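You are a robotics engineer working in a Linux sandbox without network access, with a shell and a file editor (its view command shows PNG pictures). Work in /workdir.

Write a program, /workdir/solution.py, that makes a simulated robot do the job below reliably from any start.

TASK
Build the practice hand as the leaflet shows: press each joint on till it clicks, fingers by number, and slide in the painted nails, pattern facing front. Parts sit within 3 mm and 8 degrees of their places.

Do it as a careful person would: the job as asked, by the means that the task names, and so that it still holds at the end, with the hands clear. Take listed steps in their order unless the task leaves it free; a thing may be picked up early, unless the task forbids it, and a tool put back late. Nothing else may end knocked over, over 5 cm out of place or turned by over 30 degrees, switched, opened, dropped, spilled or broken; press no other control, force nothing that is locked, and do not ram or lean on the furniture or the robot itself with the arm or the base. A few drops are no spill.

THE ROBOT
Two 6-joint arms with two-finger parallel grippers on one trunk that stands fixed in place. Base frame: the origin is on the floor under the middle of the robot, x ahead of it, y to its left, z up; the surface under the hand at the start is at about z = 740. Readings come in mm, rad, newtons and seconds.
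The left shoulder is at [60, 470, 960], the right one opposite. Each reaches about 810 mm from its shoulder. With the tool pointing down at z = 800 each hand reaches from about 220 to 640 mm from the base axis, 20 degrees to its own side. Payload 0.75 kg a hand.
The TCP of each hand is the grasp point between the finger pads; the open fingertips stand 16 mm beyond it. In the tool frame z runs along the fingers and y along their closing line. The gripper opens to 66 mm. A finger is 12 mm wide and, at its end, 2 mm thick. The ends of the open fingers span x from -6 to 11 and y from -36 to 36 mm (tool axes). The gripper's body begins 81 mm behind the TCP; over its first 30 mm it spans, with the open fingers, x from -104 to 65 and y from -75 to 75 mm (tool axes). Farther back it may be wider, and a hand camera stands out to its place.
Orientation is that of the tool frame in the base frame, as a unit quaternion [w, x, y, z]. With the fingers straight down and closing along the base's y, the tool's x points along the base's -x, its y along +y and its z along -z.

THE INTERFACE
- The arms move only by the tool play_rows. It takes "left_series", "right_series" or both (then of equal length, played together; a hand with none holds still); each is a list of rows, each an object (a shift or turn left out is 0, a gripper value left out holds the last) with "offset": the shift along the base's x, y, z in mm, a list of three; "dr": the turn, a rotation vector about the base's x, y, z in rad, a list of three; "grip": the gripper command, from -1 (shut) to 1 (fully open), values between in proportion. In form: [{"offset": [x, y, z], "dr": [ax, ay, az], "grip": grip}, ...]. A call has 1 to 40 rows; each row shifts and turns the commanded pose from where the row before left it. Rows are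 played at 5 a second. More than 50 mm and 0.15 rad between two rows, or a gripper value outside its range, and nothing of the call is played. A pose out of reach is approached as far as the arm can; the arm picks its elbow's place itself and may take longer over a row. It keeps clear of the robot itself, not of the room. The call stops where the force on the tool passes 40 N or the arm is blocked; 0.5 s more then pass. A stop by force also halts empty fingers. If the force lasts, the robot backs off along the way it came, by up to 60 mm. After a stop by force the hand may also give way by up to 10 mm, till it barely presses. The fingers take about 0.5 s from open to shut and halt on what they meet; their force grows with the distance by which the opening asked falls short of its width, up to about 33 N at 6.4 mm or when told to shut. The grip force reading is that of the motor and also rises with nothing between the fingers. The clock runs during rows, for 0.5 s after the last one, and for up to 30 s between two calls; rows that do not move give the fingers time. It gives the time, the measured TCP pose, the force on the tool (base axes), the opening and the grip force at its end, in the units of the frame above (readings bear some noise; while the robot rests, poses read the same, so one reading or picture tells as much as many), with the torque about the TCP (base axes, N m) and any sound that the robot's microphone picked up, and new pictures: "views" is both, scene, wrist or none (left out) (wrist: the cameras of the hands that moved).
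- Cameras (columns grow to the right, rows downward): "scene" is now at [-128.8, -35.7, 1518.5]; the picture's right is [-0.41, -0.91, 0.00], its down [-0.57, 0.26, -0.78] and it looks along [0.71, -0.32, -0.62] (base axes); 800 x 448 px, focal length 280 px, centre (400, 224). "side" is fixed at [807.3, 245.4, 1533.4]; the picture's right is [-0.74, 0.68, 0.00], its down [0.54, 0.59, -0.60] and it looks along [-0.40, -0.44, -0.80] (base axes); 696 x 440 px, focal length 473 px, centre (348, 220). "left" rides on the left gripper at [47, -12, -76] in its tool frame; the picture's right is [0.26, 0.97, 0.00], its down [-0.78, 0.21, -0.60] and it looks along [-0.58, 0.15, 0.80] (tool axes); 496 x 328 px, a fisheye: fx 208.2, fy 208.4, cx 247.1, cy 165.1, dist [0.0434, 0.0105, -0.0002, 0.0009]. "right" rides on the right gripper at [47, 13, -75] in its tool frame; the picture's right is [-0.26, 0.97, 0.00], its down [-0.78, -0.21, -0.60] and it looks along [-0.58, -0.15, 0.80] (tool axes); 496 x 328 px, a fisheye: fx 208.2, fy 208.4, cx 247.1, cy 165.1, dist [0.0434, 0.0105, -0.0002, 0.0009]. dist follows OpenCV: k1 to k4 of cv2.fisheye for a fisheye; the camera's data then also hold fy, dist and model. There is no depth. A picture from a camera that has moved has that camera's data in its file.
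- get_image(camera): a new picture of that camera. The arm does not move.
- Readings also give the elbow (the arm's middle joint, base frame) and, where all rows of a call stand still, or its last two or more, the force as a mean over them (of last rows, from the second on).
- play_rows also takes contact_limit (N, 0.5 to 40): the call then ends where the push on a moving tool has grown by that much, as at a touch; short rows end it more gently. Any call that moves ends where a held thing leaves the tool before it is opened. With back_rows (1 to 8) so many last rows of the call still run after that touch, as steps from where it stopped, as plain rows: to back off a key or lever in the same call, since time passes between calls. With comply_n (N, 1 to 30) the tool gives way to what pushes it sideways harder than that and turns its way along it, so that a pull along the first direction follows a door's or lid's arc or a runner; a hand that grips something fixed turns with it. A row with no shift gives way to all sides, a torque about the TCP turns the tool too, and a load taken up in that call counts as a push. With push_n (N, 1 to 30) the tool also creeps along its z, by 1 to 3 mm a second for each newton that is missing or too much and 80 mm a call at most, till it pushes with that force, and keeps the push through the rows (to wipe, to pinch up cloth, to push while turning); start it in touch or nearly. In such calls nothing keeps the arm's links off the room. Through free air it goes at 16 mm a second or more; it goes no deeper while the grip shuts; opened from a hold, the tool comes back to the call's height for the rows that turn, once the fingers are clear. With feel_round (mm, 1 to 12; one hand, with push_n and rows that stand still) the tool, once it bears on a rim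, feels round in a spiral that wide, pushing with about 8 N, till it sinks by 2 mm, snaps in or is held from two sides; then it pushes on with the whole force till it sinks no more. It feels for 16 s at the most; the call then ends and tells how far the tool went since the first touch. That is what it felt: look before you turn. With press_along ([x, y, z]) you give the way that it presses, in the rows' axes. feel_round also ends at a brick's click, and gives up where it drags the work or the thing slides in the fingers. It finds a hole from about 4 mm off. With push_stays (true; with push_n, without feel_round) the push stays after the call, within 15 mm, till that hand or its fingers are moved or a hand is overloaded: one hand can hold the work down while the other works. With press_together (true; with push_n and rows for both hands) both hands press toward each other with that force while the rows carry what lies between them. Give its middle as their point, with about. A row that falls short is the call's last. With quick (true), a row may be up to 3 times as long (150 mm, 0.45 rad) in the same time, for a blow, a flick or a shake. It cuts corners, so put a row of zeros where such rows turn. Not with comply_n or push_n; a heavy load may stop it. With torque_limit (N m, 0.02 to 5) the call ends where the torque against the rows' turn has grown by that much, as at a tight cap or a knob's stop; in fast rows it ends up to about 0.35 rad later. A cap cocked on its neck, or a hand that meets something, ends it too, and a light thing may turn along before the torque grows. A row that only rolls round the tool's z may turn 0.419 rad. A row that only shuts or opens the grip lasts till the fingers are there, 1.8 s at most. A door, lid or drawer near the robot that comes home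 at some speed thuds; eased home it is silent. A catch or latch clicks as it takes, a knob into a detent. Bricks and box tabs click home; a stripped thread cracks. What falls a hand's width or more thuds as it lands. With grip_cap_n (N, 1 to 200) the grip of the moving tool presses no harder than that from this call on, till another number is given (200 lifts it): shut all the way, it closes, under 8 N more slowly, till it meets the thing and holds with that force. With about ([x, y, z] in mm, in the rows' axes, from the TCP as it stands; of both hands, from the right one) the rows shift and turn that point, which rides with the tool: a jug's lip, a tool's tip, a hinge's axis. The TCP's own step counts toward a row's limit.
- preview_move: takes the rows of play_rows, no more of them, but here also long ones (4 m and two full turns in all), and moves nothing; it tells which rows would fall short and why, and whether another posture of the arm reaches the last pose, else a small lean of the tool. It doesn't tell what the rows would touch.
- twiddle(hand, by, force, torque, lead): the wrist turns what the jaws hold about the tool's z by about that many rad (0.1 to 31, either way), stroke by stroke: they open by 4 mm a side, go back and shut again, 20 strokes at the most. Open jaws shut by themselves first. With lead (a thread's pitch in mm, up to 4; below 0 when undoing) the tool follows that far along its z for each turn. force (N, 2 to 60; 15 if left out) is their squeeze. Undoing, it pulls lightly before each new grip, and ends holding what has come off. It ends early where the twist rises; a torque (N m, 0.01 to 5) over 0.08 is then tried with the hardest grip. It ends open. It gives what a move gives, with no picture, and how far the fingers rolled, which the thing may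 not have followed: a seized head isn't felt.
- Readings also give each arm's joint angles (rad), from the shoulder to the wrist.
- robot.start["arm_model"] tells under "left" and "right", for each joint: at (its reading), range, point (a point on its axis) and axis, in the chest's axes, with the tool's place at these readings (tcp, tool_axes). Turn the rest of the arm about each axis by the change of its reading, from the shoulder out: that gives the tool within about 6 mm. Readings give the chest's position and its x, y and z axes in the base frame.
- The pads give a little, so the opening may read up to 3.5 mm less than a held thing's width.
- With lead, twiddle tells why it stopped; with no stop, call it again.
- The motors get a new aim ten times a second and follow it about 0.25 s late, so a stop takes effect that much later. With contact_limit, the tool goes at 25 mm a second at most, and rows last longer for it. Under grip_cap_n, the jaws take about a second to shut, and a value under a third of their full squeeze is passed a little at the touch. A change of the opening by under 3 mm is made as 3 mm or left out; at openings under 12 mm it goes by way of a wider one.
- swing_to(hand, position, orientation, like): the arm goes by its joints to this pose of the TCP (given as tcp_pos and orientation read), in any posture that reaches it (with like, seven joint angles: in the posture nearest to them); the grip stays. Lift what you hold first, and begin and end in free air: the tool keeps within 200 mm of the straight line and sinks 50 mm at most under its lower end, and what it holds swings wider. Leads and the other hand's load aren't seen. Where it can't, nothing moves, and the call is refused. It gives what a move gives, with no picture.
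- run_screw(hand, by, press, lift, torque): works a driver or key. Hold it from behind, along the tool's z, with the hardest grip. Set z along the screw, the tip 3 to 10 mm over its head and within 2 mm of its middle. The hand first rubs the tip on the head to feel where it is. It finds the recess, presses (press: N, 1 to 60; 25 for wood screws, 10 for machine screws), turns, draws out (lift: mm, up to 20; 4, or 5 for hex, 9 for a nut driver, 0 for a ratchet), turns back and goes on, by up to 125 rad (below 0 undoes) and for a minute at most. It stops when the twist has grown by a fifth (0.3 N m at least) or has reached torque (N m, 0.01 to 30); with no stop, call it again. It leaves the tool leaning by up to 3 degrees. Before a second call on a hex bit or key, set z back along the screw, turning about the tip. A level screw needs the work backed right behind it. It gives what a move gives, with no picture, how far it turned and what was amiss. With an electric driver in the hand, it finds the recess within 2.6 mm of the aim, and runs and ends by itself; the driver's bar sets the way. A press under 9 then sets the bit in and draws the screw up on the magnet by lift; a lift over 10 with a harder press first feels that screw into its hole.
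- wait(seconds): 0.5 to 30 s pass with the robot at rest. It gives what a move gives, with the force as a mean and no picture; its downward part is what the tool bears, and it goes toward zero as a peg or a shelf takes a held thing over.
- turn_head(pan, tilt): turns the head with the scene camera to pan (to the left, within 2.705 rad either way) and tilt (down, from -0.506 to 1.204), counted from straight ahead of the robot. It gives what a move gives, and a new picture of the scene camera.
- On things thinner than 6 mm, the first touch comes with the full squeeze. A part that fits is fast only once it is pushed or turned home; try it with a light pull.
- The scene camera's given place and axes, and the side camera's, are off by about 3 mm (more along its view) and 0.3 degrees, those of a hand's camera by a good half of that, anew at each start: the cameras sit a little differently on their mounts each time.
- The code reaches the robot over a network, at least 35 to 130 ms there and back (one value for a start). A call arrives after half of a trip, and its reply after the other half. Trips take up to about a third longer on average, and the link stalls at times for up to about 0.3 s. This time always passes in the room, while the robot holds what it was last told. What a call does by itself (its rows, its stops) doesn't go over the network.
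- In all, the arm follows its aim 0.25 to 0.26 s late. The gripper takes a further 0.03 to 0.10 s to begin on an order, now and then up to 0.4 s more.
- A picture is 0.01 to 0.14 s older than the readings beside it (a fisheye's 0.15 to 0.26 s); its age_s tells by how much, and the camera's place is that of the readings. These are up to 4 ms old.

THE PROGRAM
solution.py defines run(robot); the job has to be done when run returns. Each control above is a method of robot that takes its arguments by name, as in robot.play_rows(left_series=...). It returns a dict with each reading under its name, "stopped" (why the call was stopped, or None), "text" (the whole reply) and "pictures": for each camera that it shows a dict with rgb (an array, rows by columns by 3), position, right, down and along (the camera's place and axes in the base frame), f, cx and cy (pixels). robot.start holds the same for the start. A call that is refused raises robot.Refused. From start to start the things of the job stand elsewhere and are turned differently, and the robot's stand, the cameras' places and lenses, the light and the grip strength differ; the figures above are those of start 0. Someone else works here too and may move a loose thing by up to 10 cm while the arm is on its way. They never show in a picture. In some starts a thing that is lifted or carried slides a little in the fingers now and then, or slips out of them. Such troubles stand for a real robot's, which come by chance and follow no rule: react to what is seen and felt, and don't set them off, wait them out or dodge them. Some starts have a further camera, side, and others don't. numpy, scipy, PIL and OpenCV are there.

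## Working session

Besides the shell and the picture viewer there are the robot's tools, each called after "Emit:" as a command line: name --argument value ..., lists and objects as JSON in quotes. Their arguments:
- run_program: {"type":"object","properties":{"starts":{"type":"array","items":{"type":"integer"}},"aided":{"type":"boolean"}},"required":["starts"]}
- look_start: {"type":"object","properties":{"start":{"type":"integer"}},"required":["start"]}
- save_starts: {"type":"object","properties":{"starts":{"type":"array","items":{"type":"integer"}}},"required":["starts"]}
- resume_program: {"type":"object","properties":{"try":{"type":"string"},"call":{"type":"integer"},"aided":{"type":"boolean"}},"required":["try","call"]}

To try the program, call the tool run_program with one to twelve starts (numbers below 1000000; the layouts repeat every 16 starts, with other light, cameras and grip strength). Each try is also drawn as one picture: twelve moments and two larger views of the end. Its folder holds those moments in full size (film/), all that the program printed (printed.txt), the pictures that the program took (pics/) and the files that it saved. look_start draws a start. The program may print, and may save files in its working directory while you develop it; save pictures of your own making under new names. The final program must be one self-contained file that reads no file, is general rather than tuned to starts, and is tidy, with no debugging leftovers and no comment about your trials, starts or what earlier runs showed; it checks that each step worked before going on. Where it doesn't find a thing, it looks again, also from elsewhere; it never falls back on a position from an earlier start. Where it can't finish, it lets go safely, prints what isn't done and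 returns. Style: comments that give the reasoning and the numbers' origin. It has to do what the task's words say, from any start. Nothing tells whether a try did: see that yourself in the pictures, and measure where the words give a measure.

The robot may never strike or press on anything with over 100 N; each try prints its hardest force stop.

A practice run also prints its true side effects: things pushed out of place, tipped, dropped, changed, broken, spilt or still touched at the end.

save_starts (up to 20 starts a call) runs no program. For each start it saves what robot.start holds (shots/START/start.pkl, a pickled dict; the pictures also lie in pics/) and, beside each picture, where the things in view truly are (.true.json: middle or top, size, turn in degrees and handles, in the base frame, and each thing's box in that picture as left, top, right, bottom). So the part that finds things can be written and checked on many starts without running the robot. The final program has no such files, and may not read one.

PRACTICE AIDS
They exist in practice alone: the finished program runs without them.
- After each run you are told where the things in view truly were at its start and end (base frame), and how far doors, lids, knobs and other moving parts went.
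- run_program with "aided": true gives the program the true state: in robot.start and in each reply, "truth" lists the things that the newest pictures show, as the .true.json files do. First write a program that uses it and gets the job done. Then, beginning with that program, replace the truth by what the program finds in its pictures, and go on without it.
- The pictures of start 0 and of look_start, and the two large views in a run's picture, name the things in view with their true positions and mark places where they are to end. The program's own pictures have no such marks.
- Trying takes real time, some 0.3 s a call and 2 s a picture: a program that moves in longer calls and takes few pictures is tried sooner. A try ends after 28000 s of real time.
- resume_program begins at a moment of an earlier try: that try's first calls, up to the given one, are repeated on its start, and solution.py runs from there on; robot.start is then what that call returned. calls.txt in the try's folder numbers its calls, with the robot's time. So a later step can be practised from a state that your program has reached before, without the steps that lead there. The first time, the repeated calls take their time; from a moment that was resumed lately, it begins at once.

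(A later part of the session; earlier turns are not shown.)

```bash
cd /workdir && ls -la src dev | head -100 && wc -l src/*.py && cat src/a_math.py src/b_shapes.py
```

```text
dev:
total 339636
drwxr-xr-x  4 agent agent      4096 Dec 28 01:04 .
drwxr-xr-x 10 agent agent      4096 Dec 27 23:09 ..
-rw-r--r--  1 agent agent      1383 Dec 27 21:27 P.json
-rw-r--r--  1 agent agent      2604 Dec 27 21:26 P1.0.json
-rw-r--r--  1 agent agent      2603 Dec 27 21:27 P1.6.json
-rw-r--r--  1 agent agent      2603 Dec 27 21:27 P2.2.json
-rw-r--r--  1 agent agent      2804 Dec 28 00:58 P2.json
drwxr-xr-x  2 agent agent      4096 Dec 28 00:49 __pycache__
-rw-r--r--  1 agent agent      3241 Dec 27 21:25 ba.py
-rw-r--r--  1 agent agent      7546 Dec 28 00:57 ba2.py
-rw-r--r--  1 agent agent       192 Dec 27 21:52 build.py
-rw-r--r--  1 agent agent    181804 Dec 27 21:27 cal.pkl
-rw-r--r--  1 agent agent      2131 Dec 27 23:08 dbg.py
-rw-r--r--  1 agent agent       175 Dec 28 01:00 ed.py
-rw-r--r--  1 agent agent      3180 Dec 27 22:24 exp.py
-rw-r--r--  1 agent agent      3875 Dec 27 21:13 kin.py
-rw-r--r--  1 agent agent       910 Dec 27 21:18 load.py
-rw-r--r--  1 agent agent 347284988 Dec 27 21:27 ov1.6.pkl
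-rw-r--r--  1 agent agent      4576 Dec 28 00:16 rig.py
-rw-r--r--  1 agent agent      4855 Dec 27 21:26 shapes.py
-rw-r--r--  1 agent agent      1313 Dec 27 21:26 show.py
-rw-r--r--  1 agent agent     83136 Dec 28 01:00 sol.py
drwxr-xr-x  2 agent agent      4096 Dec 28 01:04 src_v1
-rw-r--r--  1 agent agent      3274 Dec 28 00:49 survey0.py
-rw-r--r--  1 agent agent       490 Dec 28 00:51 sv.py
-rw-r--r--  1 agent agent       770 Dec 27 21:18 t1.py
-rw-r--r--  1 agent agent       807 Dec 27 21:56 t10.py
-rw-r--r--  1 agent agent      1122 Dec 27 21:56 t11.py
-rw-r--r--  1 agent agent       829 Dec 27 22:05 t12.py
-rw-r--r--  1 agent agent      1514 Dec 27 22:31 t13.py
-rw-r--r--  1 agent agent      1074 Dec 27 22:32 t14.py
-rw-r--r--  1 agent agent       838 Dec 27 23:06 t15.py
-rw-r--r--  1 agent agent       829 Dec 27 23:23 t16.py
-rw-r--r--  1 agent agent      3424 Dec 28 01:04 t17.py
-rw-r--r--  1 agent agent       851 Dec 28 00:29 t18.py
-rw-r--r--  1 agent agent       697 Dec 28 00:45 t19.py
-rw-r--r--  1 agent agent       541 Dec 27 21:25 t2.py
-rw-r--r--  1 agent agent      1780 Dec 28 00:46 t20.py
-rw-r--r--  1 agent agent       737 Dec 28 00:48 t21.py
-rw-r--r--  1 agent agent       431 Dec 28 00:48 t22.py
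-rw-r--r--  1 agent agent       990 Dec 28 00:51 t23.py
-rw-r--r--  1 agent agent      1649 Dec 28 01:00 t24.py
-rw-r--r--  1 agent agent       625 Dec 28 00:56 t25.py
-rw-r--r--  1 agent agent       550 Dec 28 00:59 t26.py
-rw-r--r--  1 agent agent       819 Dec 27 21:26 t3.py
-rw-r--r--  1 agent agent       753 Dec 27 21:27 t4.py
-rw-r--r--  1 agent agent      2077 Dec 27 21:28 t5.py
-rw-r--r--  1 agent agent       465 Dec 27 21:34 t6.py
-rw-r--r--  1 agent agent       508 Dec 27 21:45 t7.py
-rw-r--r--  1 agent agent       434 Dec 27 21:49 t8.py
-rw-r--r--  1 agent agent       972 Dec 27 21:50 t9.py
-rw-r--r--  1 agent agent     11512 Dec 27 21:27 vis.py
-rw-r--r--  1 agent agent      1289 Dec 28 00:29 vw.py

src:
total 120
drwxr-xr-x  2 agent agent  4096 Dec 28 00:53 .
drwxr-xr-x 10 agent agent  4096 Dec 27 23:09 ..
-rw-r--r--  1 agent agent  5075 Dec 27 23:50 a_math.py
-rw-r--r--  1 agent agent 11346 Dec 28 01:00 b_shapes.py
-rw-r--r--  1 agent agent 14212 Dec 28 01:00 c_vision.py
-rw-r--r--  1 agent agent 13163 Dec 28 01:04 d_arm.py
-rw-r--r--  1 agent agent  6424 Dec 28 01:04 e_clearance.py
-rw-r--r--  1 agent agent 11234 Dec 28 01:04 f_parts.py
-rw-r--r--  1 agent agent 12761 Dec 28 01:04 g_finding.py
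-rw-r--r--  1 agent agent  8474 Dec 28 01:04 h_bench.py
-rw-r--r--  1 agent agent  8689 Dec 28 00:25 i_hands.py
  147 src/a_math.py
  220 src/b_shapes.py
  254 src/c_vision.py
  244 src/d_arm.py
  128 src/e_clearance.py
  212 src/f_parts.py
  224 src/g_finding.py
  166 src/h_bench.py
  183 src/i_hands.py
 1778 total
import functools
import itertools

import cv2
import numpy as np
from scipy.linalg import block_diag
from scipy.spatial.transform import Rotation

# ---------------------------------------------------------------- poses
# A pose is a 4 x 4 matrix in mm; the helpers also take stacks of them.

X, Y, Z = 0, 1, 2
UP = np.array([0., 0., 1.])
rad = np.radians
norm = np.linalg.norm


def turn(axis, angle):
    angle = np.asarray(angle, float)
    pose = np.zeros(angle.shape + (4, 4))
    i, j = (axis + 1) % 3, (axis + 2) % 3
    pose[..., 3, 3] = pose[..., axis, axis] = 1
    pose[..., i, i] = pose[..., j, j] = np.cos(angle)
    pose[..., j, i] = np.sin(angle)
    pose[..., i, j] = -np.sin(angle)
    return pose


def shift(x=0., y=0., z=0.):
    place = np.stack(np.broadcast_arrays(x, y, z), -1)
    pose = np.tile(np.eye(4), place.shape[:-1] + (1, 1))
    pose[..., :3, 3] = place
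    return pose


def inv(pose):
    back = pose.copy()
    back[..., :3, :3] = np.swapaxes(pose[..., :3, :3], -1, -2)
    back[..., :3, 3:] = -back[..., :3, :3] @ pose[..., :3, 3:]
    return back


def apply(pose, points):
    return np.asarray(points) @ pose[:3, :3].T + pose[:3, 3]


def apply_each(poses, point):
    return poses[:, :3, :3] @ point + poses[:, :3, 3]


def unit(vectors):
    return vectors / (norm(vectors, axis=-1, keepdims=True) + 1e-12)


def twist(six):
    """The pose made of a shift and a rotation vector."""
    pose = shift(*six[:3])
    pose[:3, :3] = Rotation.from_rotvec(six[3:]).as_matrix()
    return pose


def untwist(pose):
    return np.concatenate([pose[..., :3, 3], Rotation.from_matrix(pose[..., :3, :3]).as_rotvec()], -1)


def step_between(a, b):
    """Shift and turn from pose a to pose b, in the axes that both are given in."""
    return np.r_[b[:3, 3] - a[:3, 3], untwist(b @ inv(a))[3:]]


def stepped(pose, six):
    moved = twist(np.r_[0, 0, 0, six[3:]]) @ pose
    moved[:3, 3] = pose[:3, 3] + six[:3]
    return moved


def leaning(azimuth, tilt, roll=0.):
    """Tool turned from straight down by tilt toward azimuth; at roll 0 its camera is on the low side."""
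    return turn(Z, rad(azimuth)) @ turn(Y, np.pi - rad(tilt)) @ turn(Z, rad(roll))


def grid(*axes):
    """All combinations of the given values, one flat array for each axis."""
    return [a.ravel() for a in np.meshgrid(*axes, indexing='ij')]


# ---------------------------------------------------------------- kinematics
# Link lengths and limits are those of robot.start["arm_model"]; the left arm
# is the right one with joints 1, 4 and 6 counted the other way round.

SIDE = {'right': 1, 'left': -1}
UPPER_ARM, FOREARM, HAND, ELBOW_KINK = 305.9, 300.0, 199.6, 0.1957
# Limits for planning: joint 3 stops 0.3 rad short of a straight elbow and joint 5
# 0.3 rad short of a straight wrist, where rows could flip the posture.
LOWEST = np.array([-1.5, -1.5, ELBOW_KINK + 0.3, -2.4, 0.3, -2.85])
HIGHEST = np.array([2.2, 1.19, 2.8, 2.4, 2.1, 2.85])


def shoulder(hand):
    return np.array([60., -470. * SIDE[hand], 960.])


def links(hand, q):
    """Poses of shoulder, elbow, wrist and tool for joint angles q."""
    q = np.moveaxis(np.asarray(q, float), -1, 0)
    side = SIDE[hand]
    base = shift(*shoulder(hand)) @ turn(Z, side * q[0])
    elbow = base @ turn(Y, q[1] + ELBOW_KINK) @ shift(z=UPPER_ARM)
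    wrist = elbow @ turn(Y, q[2] - ELBOW_KINK) @ shift(z=FOREARM) @ turn(Z, side * q[3])
    return base, elbow, wrist, wrist @ turn(Y, q[4]) @ turn(Z, side * q[5]) @ shift(z=HAND)


def forward(hand, q):
    return links(hand, q)[3]


def inverse(hand, pose):
    """Joint angles with the elbow up and the wrist bent; out of reach gives a straight elbow."""
    side = SIDE[hand]
    wrist = pose[..., :3, 3] - HAND * pose[..., :3, 2] - shoulder(hand)
    span = norm(wrist, axis=-1)
    azimuth = np.arctan2(wrist[..., Y], wrist[..., X])
    pitch = np.arccos(wrist[..., Z] / span)

    def corner(near, far):
        return np.arccos(np.clip((near ** 2 + span ** 2 - far ** 2) / (2 * near * span), -1, 1))

    upper, lower = pitch - corner(UPPER_ARM, FOREARM), pitch + corner(FOREARM, UPPER_ARM)
    rest = turn(Y, -lower) @ turn(Z, -azimuth) @ pose
    return np.stack([side * azimuth, upper - ELBOW_KINK, lower - upper + ELBOW_KINK,
                     side * np.arctan2(rest[..., 1, 2], rest[..., 0, 2]),
                     np.arccos(np.clip(rest[..., 2, 2], -1, 1)),
                     side * np.arctan2(rest[..., 2, 1], -rest[..., 2, 0])], -1)


def spare(q):
    """How far (rad) the nearest joint is from its planning limit."""
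    return np.minimum(q - LOWEST, HIGHEST - q).min(-1)


def jacobian(hand, q, point=(0, 0, 0)):
    """Shift and turn, in base axes, of a point of the tool for each joint."""
    base, elbow, wrist, tool = links(hand, q)
    side = SIDE[hand]
    axes = np.array([side * UP, base[:3, Y], base[:3, Y], side * wrist[:3, Z], wrist[:3, Y], side * tool[:3, Z]])
    pivots = np.array([m[:3, 3] for m in (base, base, elbow, wrist, wrist, wrist)])
    return np.c_[np.cross(axes, apply(tool, point) - pivots), axes].T


# ---------------------------------------------------------------- shapes

# Typical colours of the surfaces. They only decide which colour difference marks an edge.
PAINT = {'skin': (200, 150, 118), 'white': (205, 203, 200), 'board': (72, 84, 92), 'table': (145, 145, 150),
         'black': (55, 53, 55), 'steel': (105, 108, 112), 'green': (110, 150, 110), 'hole': (30, 25, 22),
         'robot': (32, 32, 33), 'room': (170, 168, 168), 'grey': (165, 167, 170), 'orange': (190, 80, 45),
         'blue': (75, 135, 185), 'pink': (190, 85, 135), 'purple': (90, 45, 135)}
INK = {name: i for i, name in enumerate(PAINT)}


class Solid:
    """A convex solid lofted through rings of equally many points."""

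    def __init__(self, rings, paint, ends=(True, True), drawn=True):
        rings = np.array(rings, float)
        self.rings, self.paint, self.drawn = rings, INK[paint], drawn
        self.points = rings.reshape(-1, 3)
        self.middle = (self.points.min(0) + self.points.max(0)) / 2
        self.radius = norm(self.points - self.middle, axis=1).max()
        ahead = np.roll(rings, -1, 1)
        caps = [np.cross(rings[i] - rings[i].mean(0), ahead[i] - rings[i].mean(0)).sum(0) for i in (0, -1)]
        normals = unit(np.vstack([np.cross(ahead[1:] - rings[:-1], rings[1:] - ahead[:-1]).reshape(-1, 3),
                                  -caps[0], caps[1]]))
        self.normals = normals * np.sign(normals[-1] @ (rings[-1].mean(0) - rings[0].mean(0)))
        self.offsets = (self.points @ self.normals.T).max(0)
        # An edge is two points and the two faces that meet there. An end that
        # merges into another solid has no rim.
        corner = np.arange(len(self.points)).reshape(rings.shape[:2])
        face = corner[:-1]
        cap = np.full((1, rings.shape[1]), face.size)
        around = np.stack([corner, np.roll(corner, -1, 1), np.vstack([cap, face]), np.vstack([face, cap + 1])], -1)
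        along = np.stack([corner[:-1], corner[1:], np.roll(face, 1, 1), face], -1)
        around = around[(0 if ends[0] else 1):(None if ends[1] else -1)]
        self.edges = np.vstack([around.reshape(-1, 4), along.reshape(-1, 4)])

    def outline(self, eye):
        """The edges between a face that looks at the eye and one that looks away."""
        facing = self.normals @ eye > self.offsets
        return self.edges[(facing[self.edges[:, 2]] != facing[self.edges[:, 3]]) & self.drawn, :2]

    def hit(self, eye, rays):
        """How far each ray goes till it enters the solid."""
        depth = np.full(len(rays), np.inf)
        to_middle = self.middle - eye
        ahead = rays @ to_middle
        near = np.nonzero((to_middle @ to_middle - ahead ** 2 < self.radius ** 2) & (ahead > -self.radius))[0]
        if len(near):
            slope = rays[near] @ self.normals.T
            entering = slope <= -1e-9
            cut = (self.offsets - self.normals @ eye) / np.where(entering, slope, np.maximum(slope, 1e-9))
            first, last = np.where(entering, cut, -np.inf).max(1), np.where(entering, np.inf, cut).min(1)
            depth[near] = np.where((first < last) & (first > 0), first, np.inf)
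        return depth

    def distance(self, points):
        """A lower bound of each point's distance; below 0 inside."""
        return (points @ self.normals.T - self.offsets).max(-1)

    def cloud(self, pitch):
        """Points on the surface, about pitch apart."""
        rings = np.concatenate([self.rings[:1].mean(1, keepdims=True) + 0 * self.rings[:1], self.rings,
                                self.rings[-1:].mean(1, keepdims=True) + 0 * self.rings[:1]])
        for _ in range(2):
            rings = np.concatenate([np.linspace(a, b, int(norm(b - a, axis=1).max() / pitch) + 2)
                                    for a, b in zip(rings, rings[1:])])
            rings = np.swapaxes(np.concatenate([rings, rings[:, :1]], 1), 0, 1)
        points = rings.reshape(-1, 3)
        return points[np.unique(np.round(points / pitch), axis=0, return_index=True)[1]]


class Mark:
    """A patch of another colour on a surface; its corners go anticlockwise, seen from outside."""

    def __init__(self, points, normal, inner, outer, closed=True):
        self.points = np.array(points, float)
        self.normal = np.broadcast_to(np.array(normal, float), self.points.shape)
        self.inner, self.outer = INK[inner], INK[outer]
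        corner = np.arange(len(self.points))
        self.edges = np.c_[corner, np.roll(corner, -1)][:None if closed else -1]

    def outline(self, eye):
        return self.edges[((unit(eye - self.points) * self.normal).sum(1) > 0.25)[self.edges[:, 0]]]


class Frame:
    """Something with a pose in its parent's axes and, mostly, shapes."""

    def __init__(self, pose, parent=None, shapes=()):
        self.pose, self.parent, self.shapes = pose, parent, list(shapes)
        self.solids = [shape for shape in self.shapes if isinstance(shape, Solid)]
        self.clouds = {}

    def cloud(self, pitch):
        """Points on its solids, leaving out those as large as the board."""
        if pitch not in self.clouds:
            self.clouds[pitch] = np.vstack([solid.cloud(pitch) for solid in self.solids if solid.radius < 250])
        return self.clouds[pitch]

    def world(self):
        return self.pose if self.parent is None else self.parent.world() @ self.pose

    def chain(self):
        return [self] + (self.parent.chain() if self.parent else [])

    def attach(self, parent):
        """Rides with another parent from now on, without moving."""
        pose = self.world()
        self.pose, self.parent = (pose if parent is None else inv(parent.world()) @ pose), parent


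def oval(width, depth, z, power=2., x=0., count=24):
    angle = (np.arange(count) + 0.5) * 2 * np.pi / count
    ring = np.c_[np.cos(angle), np.sin(angle)]
    # The corners stand out a little, so that the polygon is as wide as the oval on average.
    ring = np.sign(ring) * np.abs(ring) ** (2 / power) * [width / 2, depth / 2] / np.cos(np.pi / count) ** 0.66
    return np.c_[ring + [x, 0], np.full(count, z)]


def dovetail(front, back, depth, z, x=0., y=0., inset=0.):
    """The keyed cross-section of all pegs and holes: wide side to the front."""
    a, b, d = front / 2 - 1.3 * inset, back / 2 - 0.75 * inset, depth / 2 - inset
    return np.array([[-a, -d, z], [a, -d, z], [b, d, z], [-b, d, z]]) + [x, y, 0]


def oblong(x0, x1, y0, y1, z):
    return [[x0, y0, z], [x1, y0, z], [x1, y1, z], [x0, y1, z]]


def block(x0, x1, y0, y1, z0, z1, paint, drawn=True):
    return Solid([oblong(x0, x1, y0, y1, z0), oblong(x0, x1, y0, y1, z1)], paint, drawn=drawn)


# The kit. Each part's origin is the middle of its foot, with z up and y to the back.
# The sizes are those of the product, measured in close pictures of its parts.
COLOUR = {1: 'grey', 2: 'orange', 3: 'blue', 4: 'pink', 5: 'purple'}    # of label and nail, from the leaflet
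FINGER_LENGTH = {1: 27.8, 2: 43.7, 3: 52.5, 4: 47.7, 5: 34.6}           # without the peg
PALM_SEAT = {1: (-73.2, 0., 52.1), **{n: ((n - 3.5) * 25.5, 0., 85.1) for n in (2, 3, 4, 5)}}
PEG_HEIGHT, BOARD_THICKNESS = 9., 8.
HOLDERS = [(110. + 40 * k, y, 0.) for y in (-68., -5.) for k in range(5)]
RACK_SLOTS = [(110. + 40 * k, 62., 2.) for k in range(5)]


def peg(x, z):
    return Solid([dovetail(9, 5.1, 6.4, z + up, x, 0, inset) for up, inset in ((0, 0), (7.2, 0), (PEG_HEIGHT, 0.9))], 'white')


def board_shapes():
    holders = [Solid([dovetail(7.8, 3.9, 5.1, z, x, y) for z in (2.5, 6.1)], 'white', ends=(False, True))
               for x, y, _ in HOLDERS]
    holders.append(block(-178.4, -162.4, 40, 50, 0, 10, 'white', drawn=False))    # the palm's
    return [block(-900, 900, -500, 600, -30, -BOARD_THICKNESS, 'table', drawn=False),
            block(-299.1, 299.1, -104.8, 104.3, -BOARD_THICKNESS, 0, 'board'),
            block(93.2, 287, 53.1, 73, 0, 11.6, 'white')] + holders


def stand_shapes():
    return [Solid([oval(d, d, z, count=48) for d, z in ((114.5, 0), (114.5, 15.1), (109.6, 17))], 'black'),
            Solid([dovetail(23.2, 12, 10.5, z, inset=inset) for z, inset in ((17, 0), (58, 0), (60, 1.5))], 'steel')]


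def cuff_shapes():
    rings = [oval(57.1 - inset, 41.3 - inset, z, 2.24, count=36) for z, inset in ((0, 1.8), (1.8, 0), (20, 0), (21.7, 1.8))]
    return [Solid(rings, 'green'), Mark(dovetail(25.2, 16.3, 12.5, 21.7), UP, 'hole', 'green')]


def label(x, y, z, radius, n, bend=1e4):
    """The numbered dot on a front that curves back with the radius bend."""
    angle = np.arange(20) * np.pi / 10
    round_by = radius * np.cos(angle) / bend
    points = np.c_[x + bend * np.sin(round_by), y + bend * (1 - np.cos(round_by)), z + radius * np.sin(angle)]
    return Mark(points, np.c_[np.sin(round_by), -np.cos(round_by), 0 * angle], COLOUR[n] if n > 1 else 'white', 'skin')


def palm_shapes():
    rings = [oval(*ring, count=32) for ring in (
        (54, 36.9, 0, 2), (56.2, 37.3, 11.4, 2), (91, 31.6, 41.3, 3.6), (100.6, 27, 62.4, 4.4),
        (102.6, 25.2, 81.7, 4.4), (99.7, 21.4, 85.1, 4.4))]
    ball = [oval(32.1, 29.4, 21.8, x=-33.9), oval(21.6, 20.5, 38.4, x=-67), oval(20.7, 19.8, 52.1, x=-73.2)]
    return ([Solid(rings[1:], 'skin', ends=(False, True)), Solid(rings[:2], 'skin', ends=(True, False)),
             Solid(ball, 'skin', ends=(False, True)), label(-62.2, -13.6, 38.2, 5.9, 1)]
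            + [peg(x, z) for x, _, z in PALM_SEAT.values()]
            + [label(PALM_SEAT[n][0], -13.8, 74.6, 5.9, n) for n in (2, 3, 4, 5)])


def socket():
    return Mark(dovetail(11.3, 7, 7.6, 0)[::-1], -UP, 'hole', 'skin')


def finger_shapes(n):
    length = FINGER_LENGTH[n]
    return [Solid([oval(18.7, 18, 0, 2.15), oval(17.9, 16.8, length, 2.15)], 'skin'), peg(0, length), socket(),
            label(0, -8.8, 0.54 * length, 6, n, bend=9.)]


def tip_shapes():
    def behind_bed(width, depth, y, z):
        """The part of an oval that lies behind the nail bed, which is flat at y = -2."""
        start = -np.arcsin(((2 + y) / (depth / 2)) ** (2.7 / 2))
        angle = np.linspace(start, np.pi - start, 15)
        ring = np.c_[np.cos(angle), np.sin(angle)]
        return np.c_[np.sign(ring) * np.abs(ring) ** (2 / 2.7) * [width / 2, depth / 2] + [0, y], np.full(15, z)]

    return [Solid([oval(*ring, 2.7) for ring in ((17.2, 16.9, 0), (17.8, 17.5, 11), (18.4, 17.5, 23.4))], 'skin'),
            Solid([behind_bed(*ring) for ring in ((18.4, 17.5, 0, 23.4), (17, 16.4, 0, 29), (13.7, 12.4, 0.3, 33),
                                                  (8.6, 6.9, 0.6, 35.3))], 'skin', ends=(False, True)), socket(),
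            Mark(np.roll(oblong(-7.1, 7.1, -6.2, -3.5, 23.4), 1, 0), (0, -0.6, 0.8), 'hole', 'skin', False)]


def nail_shapes(n):
    arc = [(-1, 1.2), (-1, 0.5), (-0.5, -0.8), (0, -1.1), (0.5, -0.8), (1, 0.5), (1, 1.2)]
    return [Solid([[[x * w / 2, y, z] for x, y in arc] for w, z in ((6, 0), (9.8, 1.5), (12, 5), (12, 24), (9.7, 37.6))], COLOUR[n])]


def jaw_shapes(side):
    """A jaw is a pointed wedge; its pad lies at y = 0. The sizes are from its silhouettes."""
    rings = [oblong(x0, x1, 0, side * thick, z) for z, x0, x1, thick in (
        (-81, -28, 29, 29), (-52, -28, 29, 27), (-15, -15, 17, 14), (5, -5.5, 11, 5.8), (16, 0.5, 7.5, 2))]
    return [Solid(rings[:3], 'robot', drawn=False), Solid(rings[2:], 'robot', drawn=False)]
```

```bash
cd /workdir && cat src/c_vision.py
```

```text
# ---------------------------------------------------------------- fitting shapes to pictures

def edge_probes():
    """For each pair of paints, the mix of R, G and B that rises from the second to the first.

    Hue is used where it differs, as shadows leave it alone. Where neither hue nor
    brightness differs much, the edge's sign is open and it counts for little.
    """
    colours = np.array(list(PAINT.values()), float)
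    bright = colours.mean(1)
    hue = colours / bright[:, None]
    by_hue = hue[:, None] - hue[None]
    by_light = np.log(bright[:, None] / bright[None])
    coloured = norm(by_hue, axis=2) > 0.25
    vague = ~coloured & (np.abs(by_light) <= 0.3)
    return np.where(coloured[..., None], unit(by_hue), np.where(vague, 1, np.sign(by_light))[..., None] / 3), vague


PROBE, VAGUE = edge_probes()
GAMMA = 1.4    # undoes enough of the tone curve that bright things measure no wider than they are


def camera_pose(picture):
    u, _, v = np.linalg.svd(np.c_[picture['right'], picture['down'], picture['along']])
    pose = shift(*picture['position'])
    pose[:3, :3] = u @ v
    return pose


class View:
    """A picture, the frame of its camera and the bodies that are expected in it."""

    def __init__(self, picture, frame, bodies):
        self.image = picture['rgb'].astype(np.float32)
        self.frame, self.bodies = frame, list(bodies)
        self.focal = np.array([picture['f'], picture.get('fy', picture['f'])])
        self.centre = np.array([picture['cx'], picture['cy']])
        self.fisheye = picture.get('dist')

    def bend(self, angle):
        return np.polyval(np.r_[self.fisheye[::-1], 1], angle ** 2)

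    def project(self, points):
        """Pixels of points that are given in the camera's axes."""
        if self.fisheye is None:
            return self.centre + self.focal * points[:, :2] / np.maximum(points[:, 2:], 1)
        aside = np.hypot(points[:, X], points[:, Y]) + 1e-9
        angle = np.arctan2(aside, points[:, Z])
        return self.centre + self.focal * points[:, :2] * (angle * self.bend(angle) / aside)[:, None]

    def pixels(self, points):
        return self.project(apply(inv(self.frame.world()), points))

    def rays(self, pixels):
        flat = (pixels - self.centre) / self.focal
        if self.fisheye is None:
            return unit(np.c_[flat, np.ones(len(flat))])
        angle = radius = norm(flat, axis=1) + 1e-9
        for _ in range(6):
            angle = radius / self.bend(angle)
        return np.c_[flat * (np.sin(angle) / radius)[:, None], np.cos(angle)]

    def inside(self, pixels, margin=4):
        within = ((pixels > margin) & (pixels < np.array(self.image.shape[1::-1]) - 1 - margin)).all(1)
        # The fisheye's picture is black outside a circle of 235 px.
        return within if self.fisheye is None else within & (norm(pixels - self.centre, axis=1) < 235 - margin)

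    def cast(self, rays, bodies=None):
        """Depth, paint and body number of what each ray meets first."""
        camera = self.frame.world()
        depth, paint, owner = np.full(len(rays), 1e4), np.full(len(rays), INK['room']), np.full(len(rays), -1)
        for number, body in enumerate(self.bodies if bodies is None else bodies):
            local = inv(body.world()) @ camera
            turned = rays @ local[:3, :3].T
            for solid in body.solids:
                reach = solid.hit(local[:3, 3], turned)
                nearer = reach < depth
                depth[nearer], paint[nearer], owner[nearer] = reach[nearer], solid.paint, number
        return depth, paint, owner

    def outline(self, bodies, gap=3.):
        """Points some px apart on the visible edges of bodies, with normals and the paints on both sides."""
        found = []
        for number, body in enumerate(bodies):
            seen = inv(self.frame.world()) @ body.world()
            eye = inv(seen)[:3, 3]
            for shape in body.shapes:
                edges = shape.outline(eye)
                if not len(edges):
                    continue
                start, end = shape.points[edges[:, 0]], shape.points[edges[:, 1]]
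                length = self.focal[0] * np.arccos(np.clip((unit(start - eye) * unit(end - eye)).sum(1), -1, 1))
                length = np.minimum(length, np.sqrt(60 * length))    # long straight edges need few points
                run = np.r_[0, np.cumsum(length)]
                pitch = np.clip(run[-1] / 16, 1, gap)
                at = np.arange(pitch / 2, run[-1], pitch)
                edge = np.searchsorted(run, at) - 1
                local = start[edge] + (end - start)[edge] * ((at - run[edge]) / length[edge])[:, None]
                paints = (shape.inner, shape.outer) if isinstance(shape, Mark) else (-1, -1)
                found.append((local, apply(seen, local), unit((end - start)[edge]) @ seen[:3, :3].T,
                              np.tile([number, self.bodies.index(body), *paints], (len(at), 1))))
        if not found:
            return None
        local, point, tangent, tag = map(np.concatenate, zip(*found))
        keep = self.inside(self.project(point)) & (point[:, Z] > 10) & (norm(point, axis=1) > 30)
        local, point, tangent, tag = local[keep], point[keep], tangent[keep], tag[keep]
        pixel, distance = self.project(point), norm(point, axis=1)
        normal = unit(self.project(point + 0.01 * tangent) - pixel)[:, ::-1] * [1, -1]
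        rays = np.vstack([unit(point), self.rays(pixel + 1.2 * normal), self.rays(pixel - 1.2 * normal)])
        depth, paint, owner = (a.reshape(3, -1) for a in self.cast(rays))
        mark = tag[:, 2] >= 0
        inner, outer = np.where(mark, tag[:, 2], paint[1]), np.where(mark, tag[:, 3], paint[2])
        keep = depth[0] > distance - np.where(mark, 1.5, 0.3)
        # Leave out what grazes something in front, and edges between equal paints.
        in_front = (owner[1:] != tag[:, 1]) & (depth[1:] < distance - 6)
        keep &= ~(in_front & (paint[1:] != INK['table']) & (paint[1:] != INK['board'])).any(0)
        keep &= (inner != outer) | (np.abs(depth[1] - depth[2]) > 12) & (inner == INK['skin'])
        if not keep.any():
            return None
        own = owner[1:] == tag[:, 1]
        outward = np.where(own[0] == own[1], np.sign(depth[1] - depth[2]), own[1] * 2 - 1) * ~mark
        found = {'local': local, 'pixel': pixel, 'normal': normal, 'body': tag[:, 0], 'outward': outward,
                 'doubt': np.hypot(1, 0.4 * self.focal[0] / distance),    # the shapes are true to about 0.2 mm
                 'probe': PROBE[inner, outer], 'vague': VAGUE[inner, outer]}
        return {name: values[keep] for name, values in found.items()}

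    def find_edges(self, outline, reach):
        """Offset along each normal (px) of the best edge within reach, and how much it counts."""
        offsets = np.arange(-reach - 1.5, reach + 1.6, 0.5)
        normal = outline['normal'][:, None]
        across = outline['pixel'][:, None] + normal * offsets[:, None]
        colour = sum(cv2.remap(self.image, (across + k * normal[..., ::-1] * [1, -1]).astype(np.float32), None,
                               cv2.INTER_CUBIC, borderMode=cv2.BORDER_REPLICATE) for k in (-1, 0, 1)) / 3
        level = np.maximum(colour.mean((1, 2)), 1)[:, None]
        colour = np.maximum(colour, 1) ** GAMMA
        signal = (colour * outline['probe'][:, None]).sum(2) / colour.mean((1, 2))[:, None]
        slope = (signal[:, 4:] + signal[:, 3:-1] - signal[:, 1:-3] - signal[:, :-4]) / (2 * GAMMA) * level / (level + 25)
        slope = np.where(outline['vague'][:, None], np.abs(slope), slope)
        middle, offsets = slope[:, 1:-1], offsets[3:-3]
        peak = (middle >= slope[:, :-2]) & (middle > slope[:, 2:])
        score = peak * np.minimum(middle, 0.15 + 0.2 * middle) * np.exp(-0.5 * (offsets / reach) ** 2)
        best = score.argmax(1)
        before, top, after = (slope[np.arange(len(best)), best + k] for k in range(3))
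        weight = np.clip((top - 0.025) / 0.06, 0, 1) * (score.max(1) > 0) * np.where(outline['vague'], 0.3, 1)
        offset = offsets[best] + 0.25 * (before - after) / np.minimum(before - 2 * top + after, -1e-9)
        return np.where(weight > 0, offset, 0), weight

    def best_shift(self, outline, reach):
        """The shift of the whole outline (px) that lays it on the most edges."""
        stride = 2 if reach > 12 else 1
        image = cv2.GaussianBlur(self.image, (0, 0), 0.6 + 0.6 * stride)
        level = cv2.blur(image.mean(2), (7, 7))[..., None] + 25
        slopes = np.dstack([cv2.Sobel(image, cv2.CV_32F, *d) / level for d in ((1, 0), (0, 1))]) * (1 + stride) / 6
        slopes = np.pad(slopes, ((reach, reach), (reach, reach), (0, 0)))
        steps = np.arange(-reach, reach + 1, stride)
        votes = np.zeros((len(steps), len(steps)))
        sure = ~outline['vague']
        for (u, v), normal, probe in zip(np.round(outline['pixel'][sure]).astype(int), outline['normal'][sure],
                                         outline['probe'][sure]):
            window = slopes[v:v + 2 * reach + 1:stride, u:u + 2 * reach + 1:stride]
            votes += np.clip(window @ np.outer(normal, probe).ravel(), -0.05, 0.12)
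        votes -= 0.1 * max(votes.max(), 1e-6) * (steps ** 2 + steps[:, None] ** 2) / reach ** 2
        row, column = np.unravel_index(votes.argmax(), votes.shape)
        return steps[[column, row]]

    def equations(self, outline, bodies, goal, frames):
        """How each outline point moves with each frame's pose and each body's swelling; how far its goal is (px)."""
        camera = self.frame.world()
        placed = np.array([body.world() for body in bodies])[outline['body']]
        world = np.einsum('nij,nj->ni', placed[:, :3, :3], outline['local']) + placed[:, :3, 3]
        point = apply(inv(camera), world)
        pixel, normal = self.project(point), outline['normal']
        slope = np.stack([((self.project(point + 0.01 * e) - pixel) * normal).sum(1) / 0.01 for e in np.eye(3)], 1)
        slope = slope @ camera[:3, :3].T
        columns = []
        for frame in frames:
            sign = np.array([(frame in body.chain()) - (frame in self.frame.chain()) for body in bodies])
            pose = frame.world()
            columns.append(np.c_[slope @ pose[:3, :3], np.cross(world - pose[:3, 3], slope) @ pose[:3, :3]]
                           * sign[outline['body'], None])
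        columns.append(np.eye(len(bodies))[outline['body']] * outline['outward'][:, None])
        return np.hstack(columns), ((goal - pixel) * normal).sum(1)


def spread(mm, degrees, axes=np.eye(4)):
    """Inverse covariance of a pose that is known to so many mm and degrees (one number or one for each axis).

    With axes, the pose itself, the numbers count in its parent's axes instead of its own.
    """
    turned = np.kron(np.eye(2), axes[:3, :3])
    return turned.T @ np.diag(1 / np.r_[np.broadcast_to(mm, 3), rad(np.broadcast_to(degrees, 3))] ** 2) @ turned


def sliding(mm):
    """What is known of a thing that may have slid so far on a level top."""
    return spread((mm, mm, 0.02), (0.02, 0.02, mm))


class Fit:
    """Moves frames till the outlines of bodies lie on the edges in the views.

    free gives each frame that may move the inverse covariance of its present pose. Blur makes
    a body look some 0.3 px wider or narrower; that is fitted too, or it would pass for distance.
    """

    def __init__(self, views, bodies, free, reaches=(5, 3, 2), search=0):
        self.frames, self.bodies = list(free), list(bodies)
        before = [frame.pose.copy() for frame in self.frames]
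        prior = block_diag(*free.values(), np.eye(len(bodies)) / 0.3 ** 2)
        self.swelling = np.zeros(len(bodies))
        for stage, reach in enumerate(reaches):
            matches = []
            for view in views:
                outline = view.outline(self.bodies)
                if outline:
                    if search and not stage:
                        outline['pixel'] += view.best_shift(outline, search)
                    offset, weight = view.find_edges(outline, reach)
                    matches.append((view, outline, outline['pixel'] + outline['normal'] * offset[:, None], weight))
            for k in range(5):
                self.normal = prior.copy()
                pull = -prior @ np.concatenate([untwist(inv(b) @ f.pose) for b, f in zip(before, self.frames)]
                                               + [self.swelling])
                scale = max(0.45, 0.3 * reach * 0.7 ** k)    # px; wider misses count less and less
                self.hits, self.tried = np.zeros((2, len(self.bodies)))
                for view, outline, goal, weight in matches:
                    slopes, miss = view.equations(outline, self.bodies, goal, self.frames)
                    miss -= self.swelling[outline['body']] * outline['outward']
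                    doubt = scale * outline['doubt']
                    trust = weight / (2 * doubt) ** 2 / (1 + (miss / doubt) ** 2 * bool(k or stage))
                    self.normal += (slopes.T * trust) @ slopes
                    pull += slopes.T @ (trust * miss)
                    sure = ~outline['vague']
                    np.add.at(self.tried, outline['body'], sure)
                    np.add.at(self.hits, outline['body'], sure & (weight > 0) & (np.abs(miss) < 0.8 * outline['doubt']))
                change = np.linalg.solve(self.normal, pull)
                self.swelling += change[6 * len(free):]
                for frame, six in zip(self.frames, change[:6 * len(free)].reshape(-1, 6)):
                    frame.pose = frame.pose @ twist(six)

    def share(self, body=None):
        """The part of a body's outline (or of all) that lies on edges."""
        pick = slice(None) if body is None else self.bodies.index(body)
        return np.sum(self.hits[pick]) / max(np.sum(self.tried[pick]), 1)

    def merit(self):
        """For comparing guesses: the outline that is found less that which isn't."""
        return 2 * self.hits.sum() - self.tried.sum()

    def information(self, frame):
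        i = 6 * self.frames.index(frame)
        return np.linalg.inv(np.linalg.inv(self.normal)[i:i + 6, i:i + 6])
```

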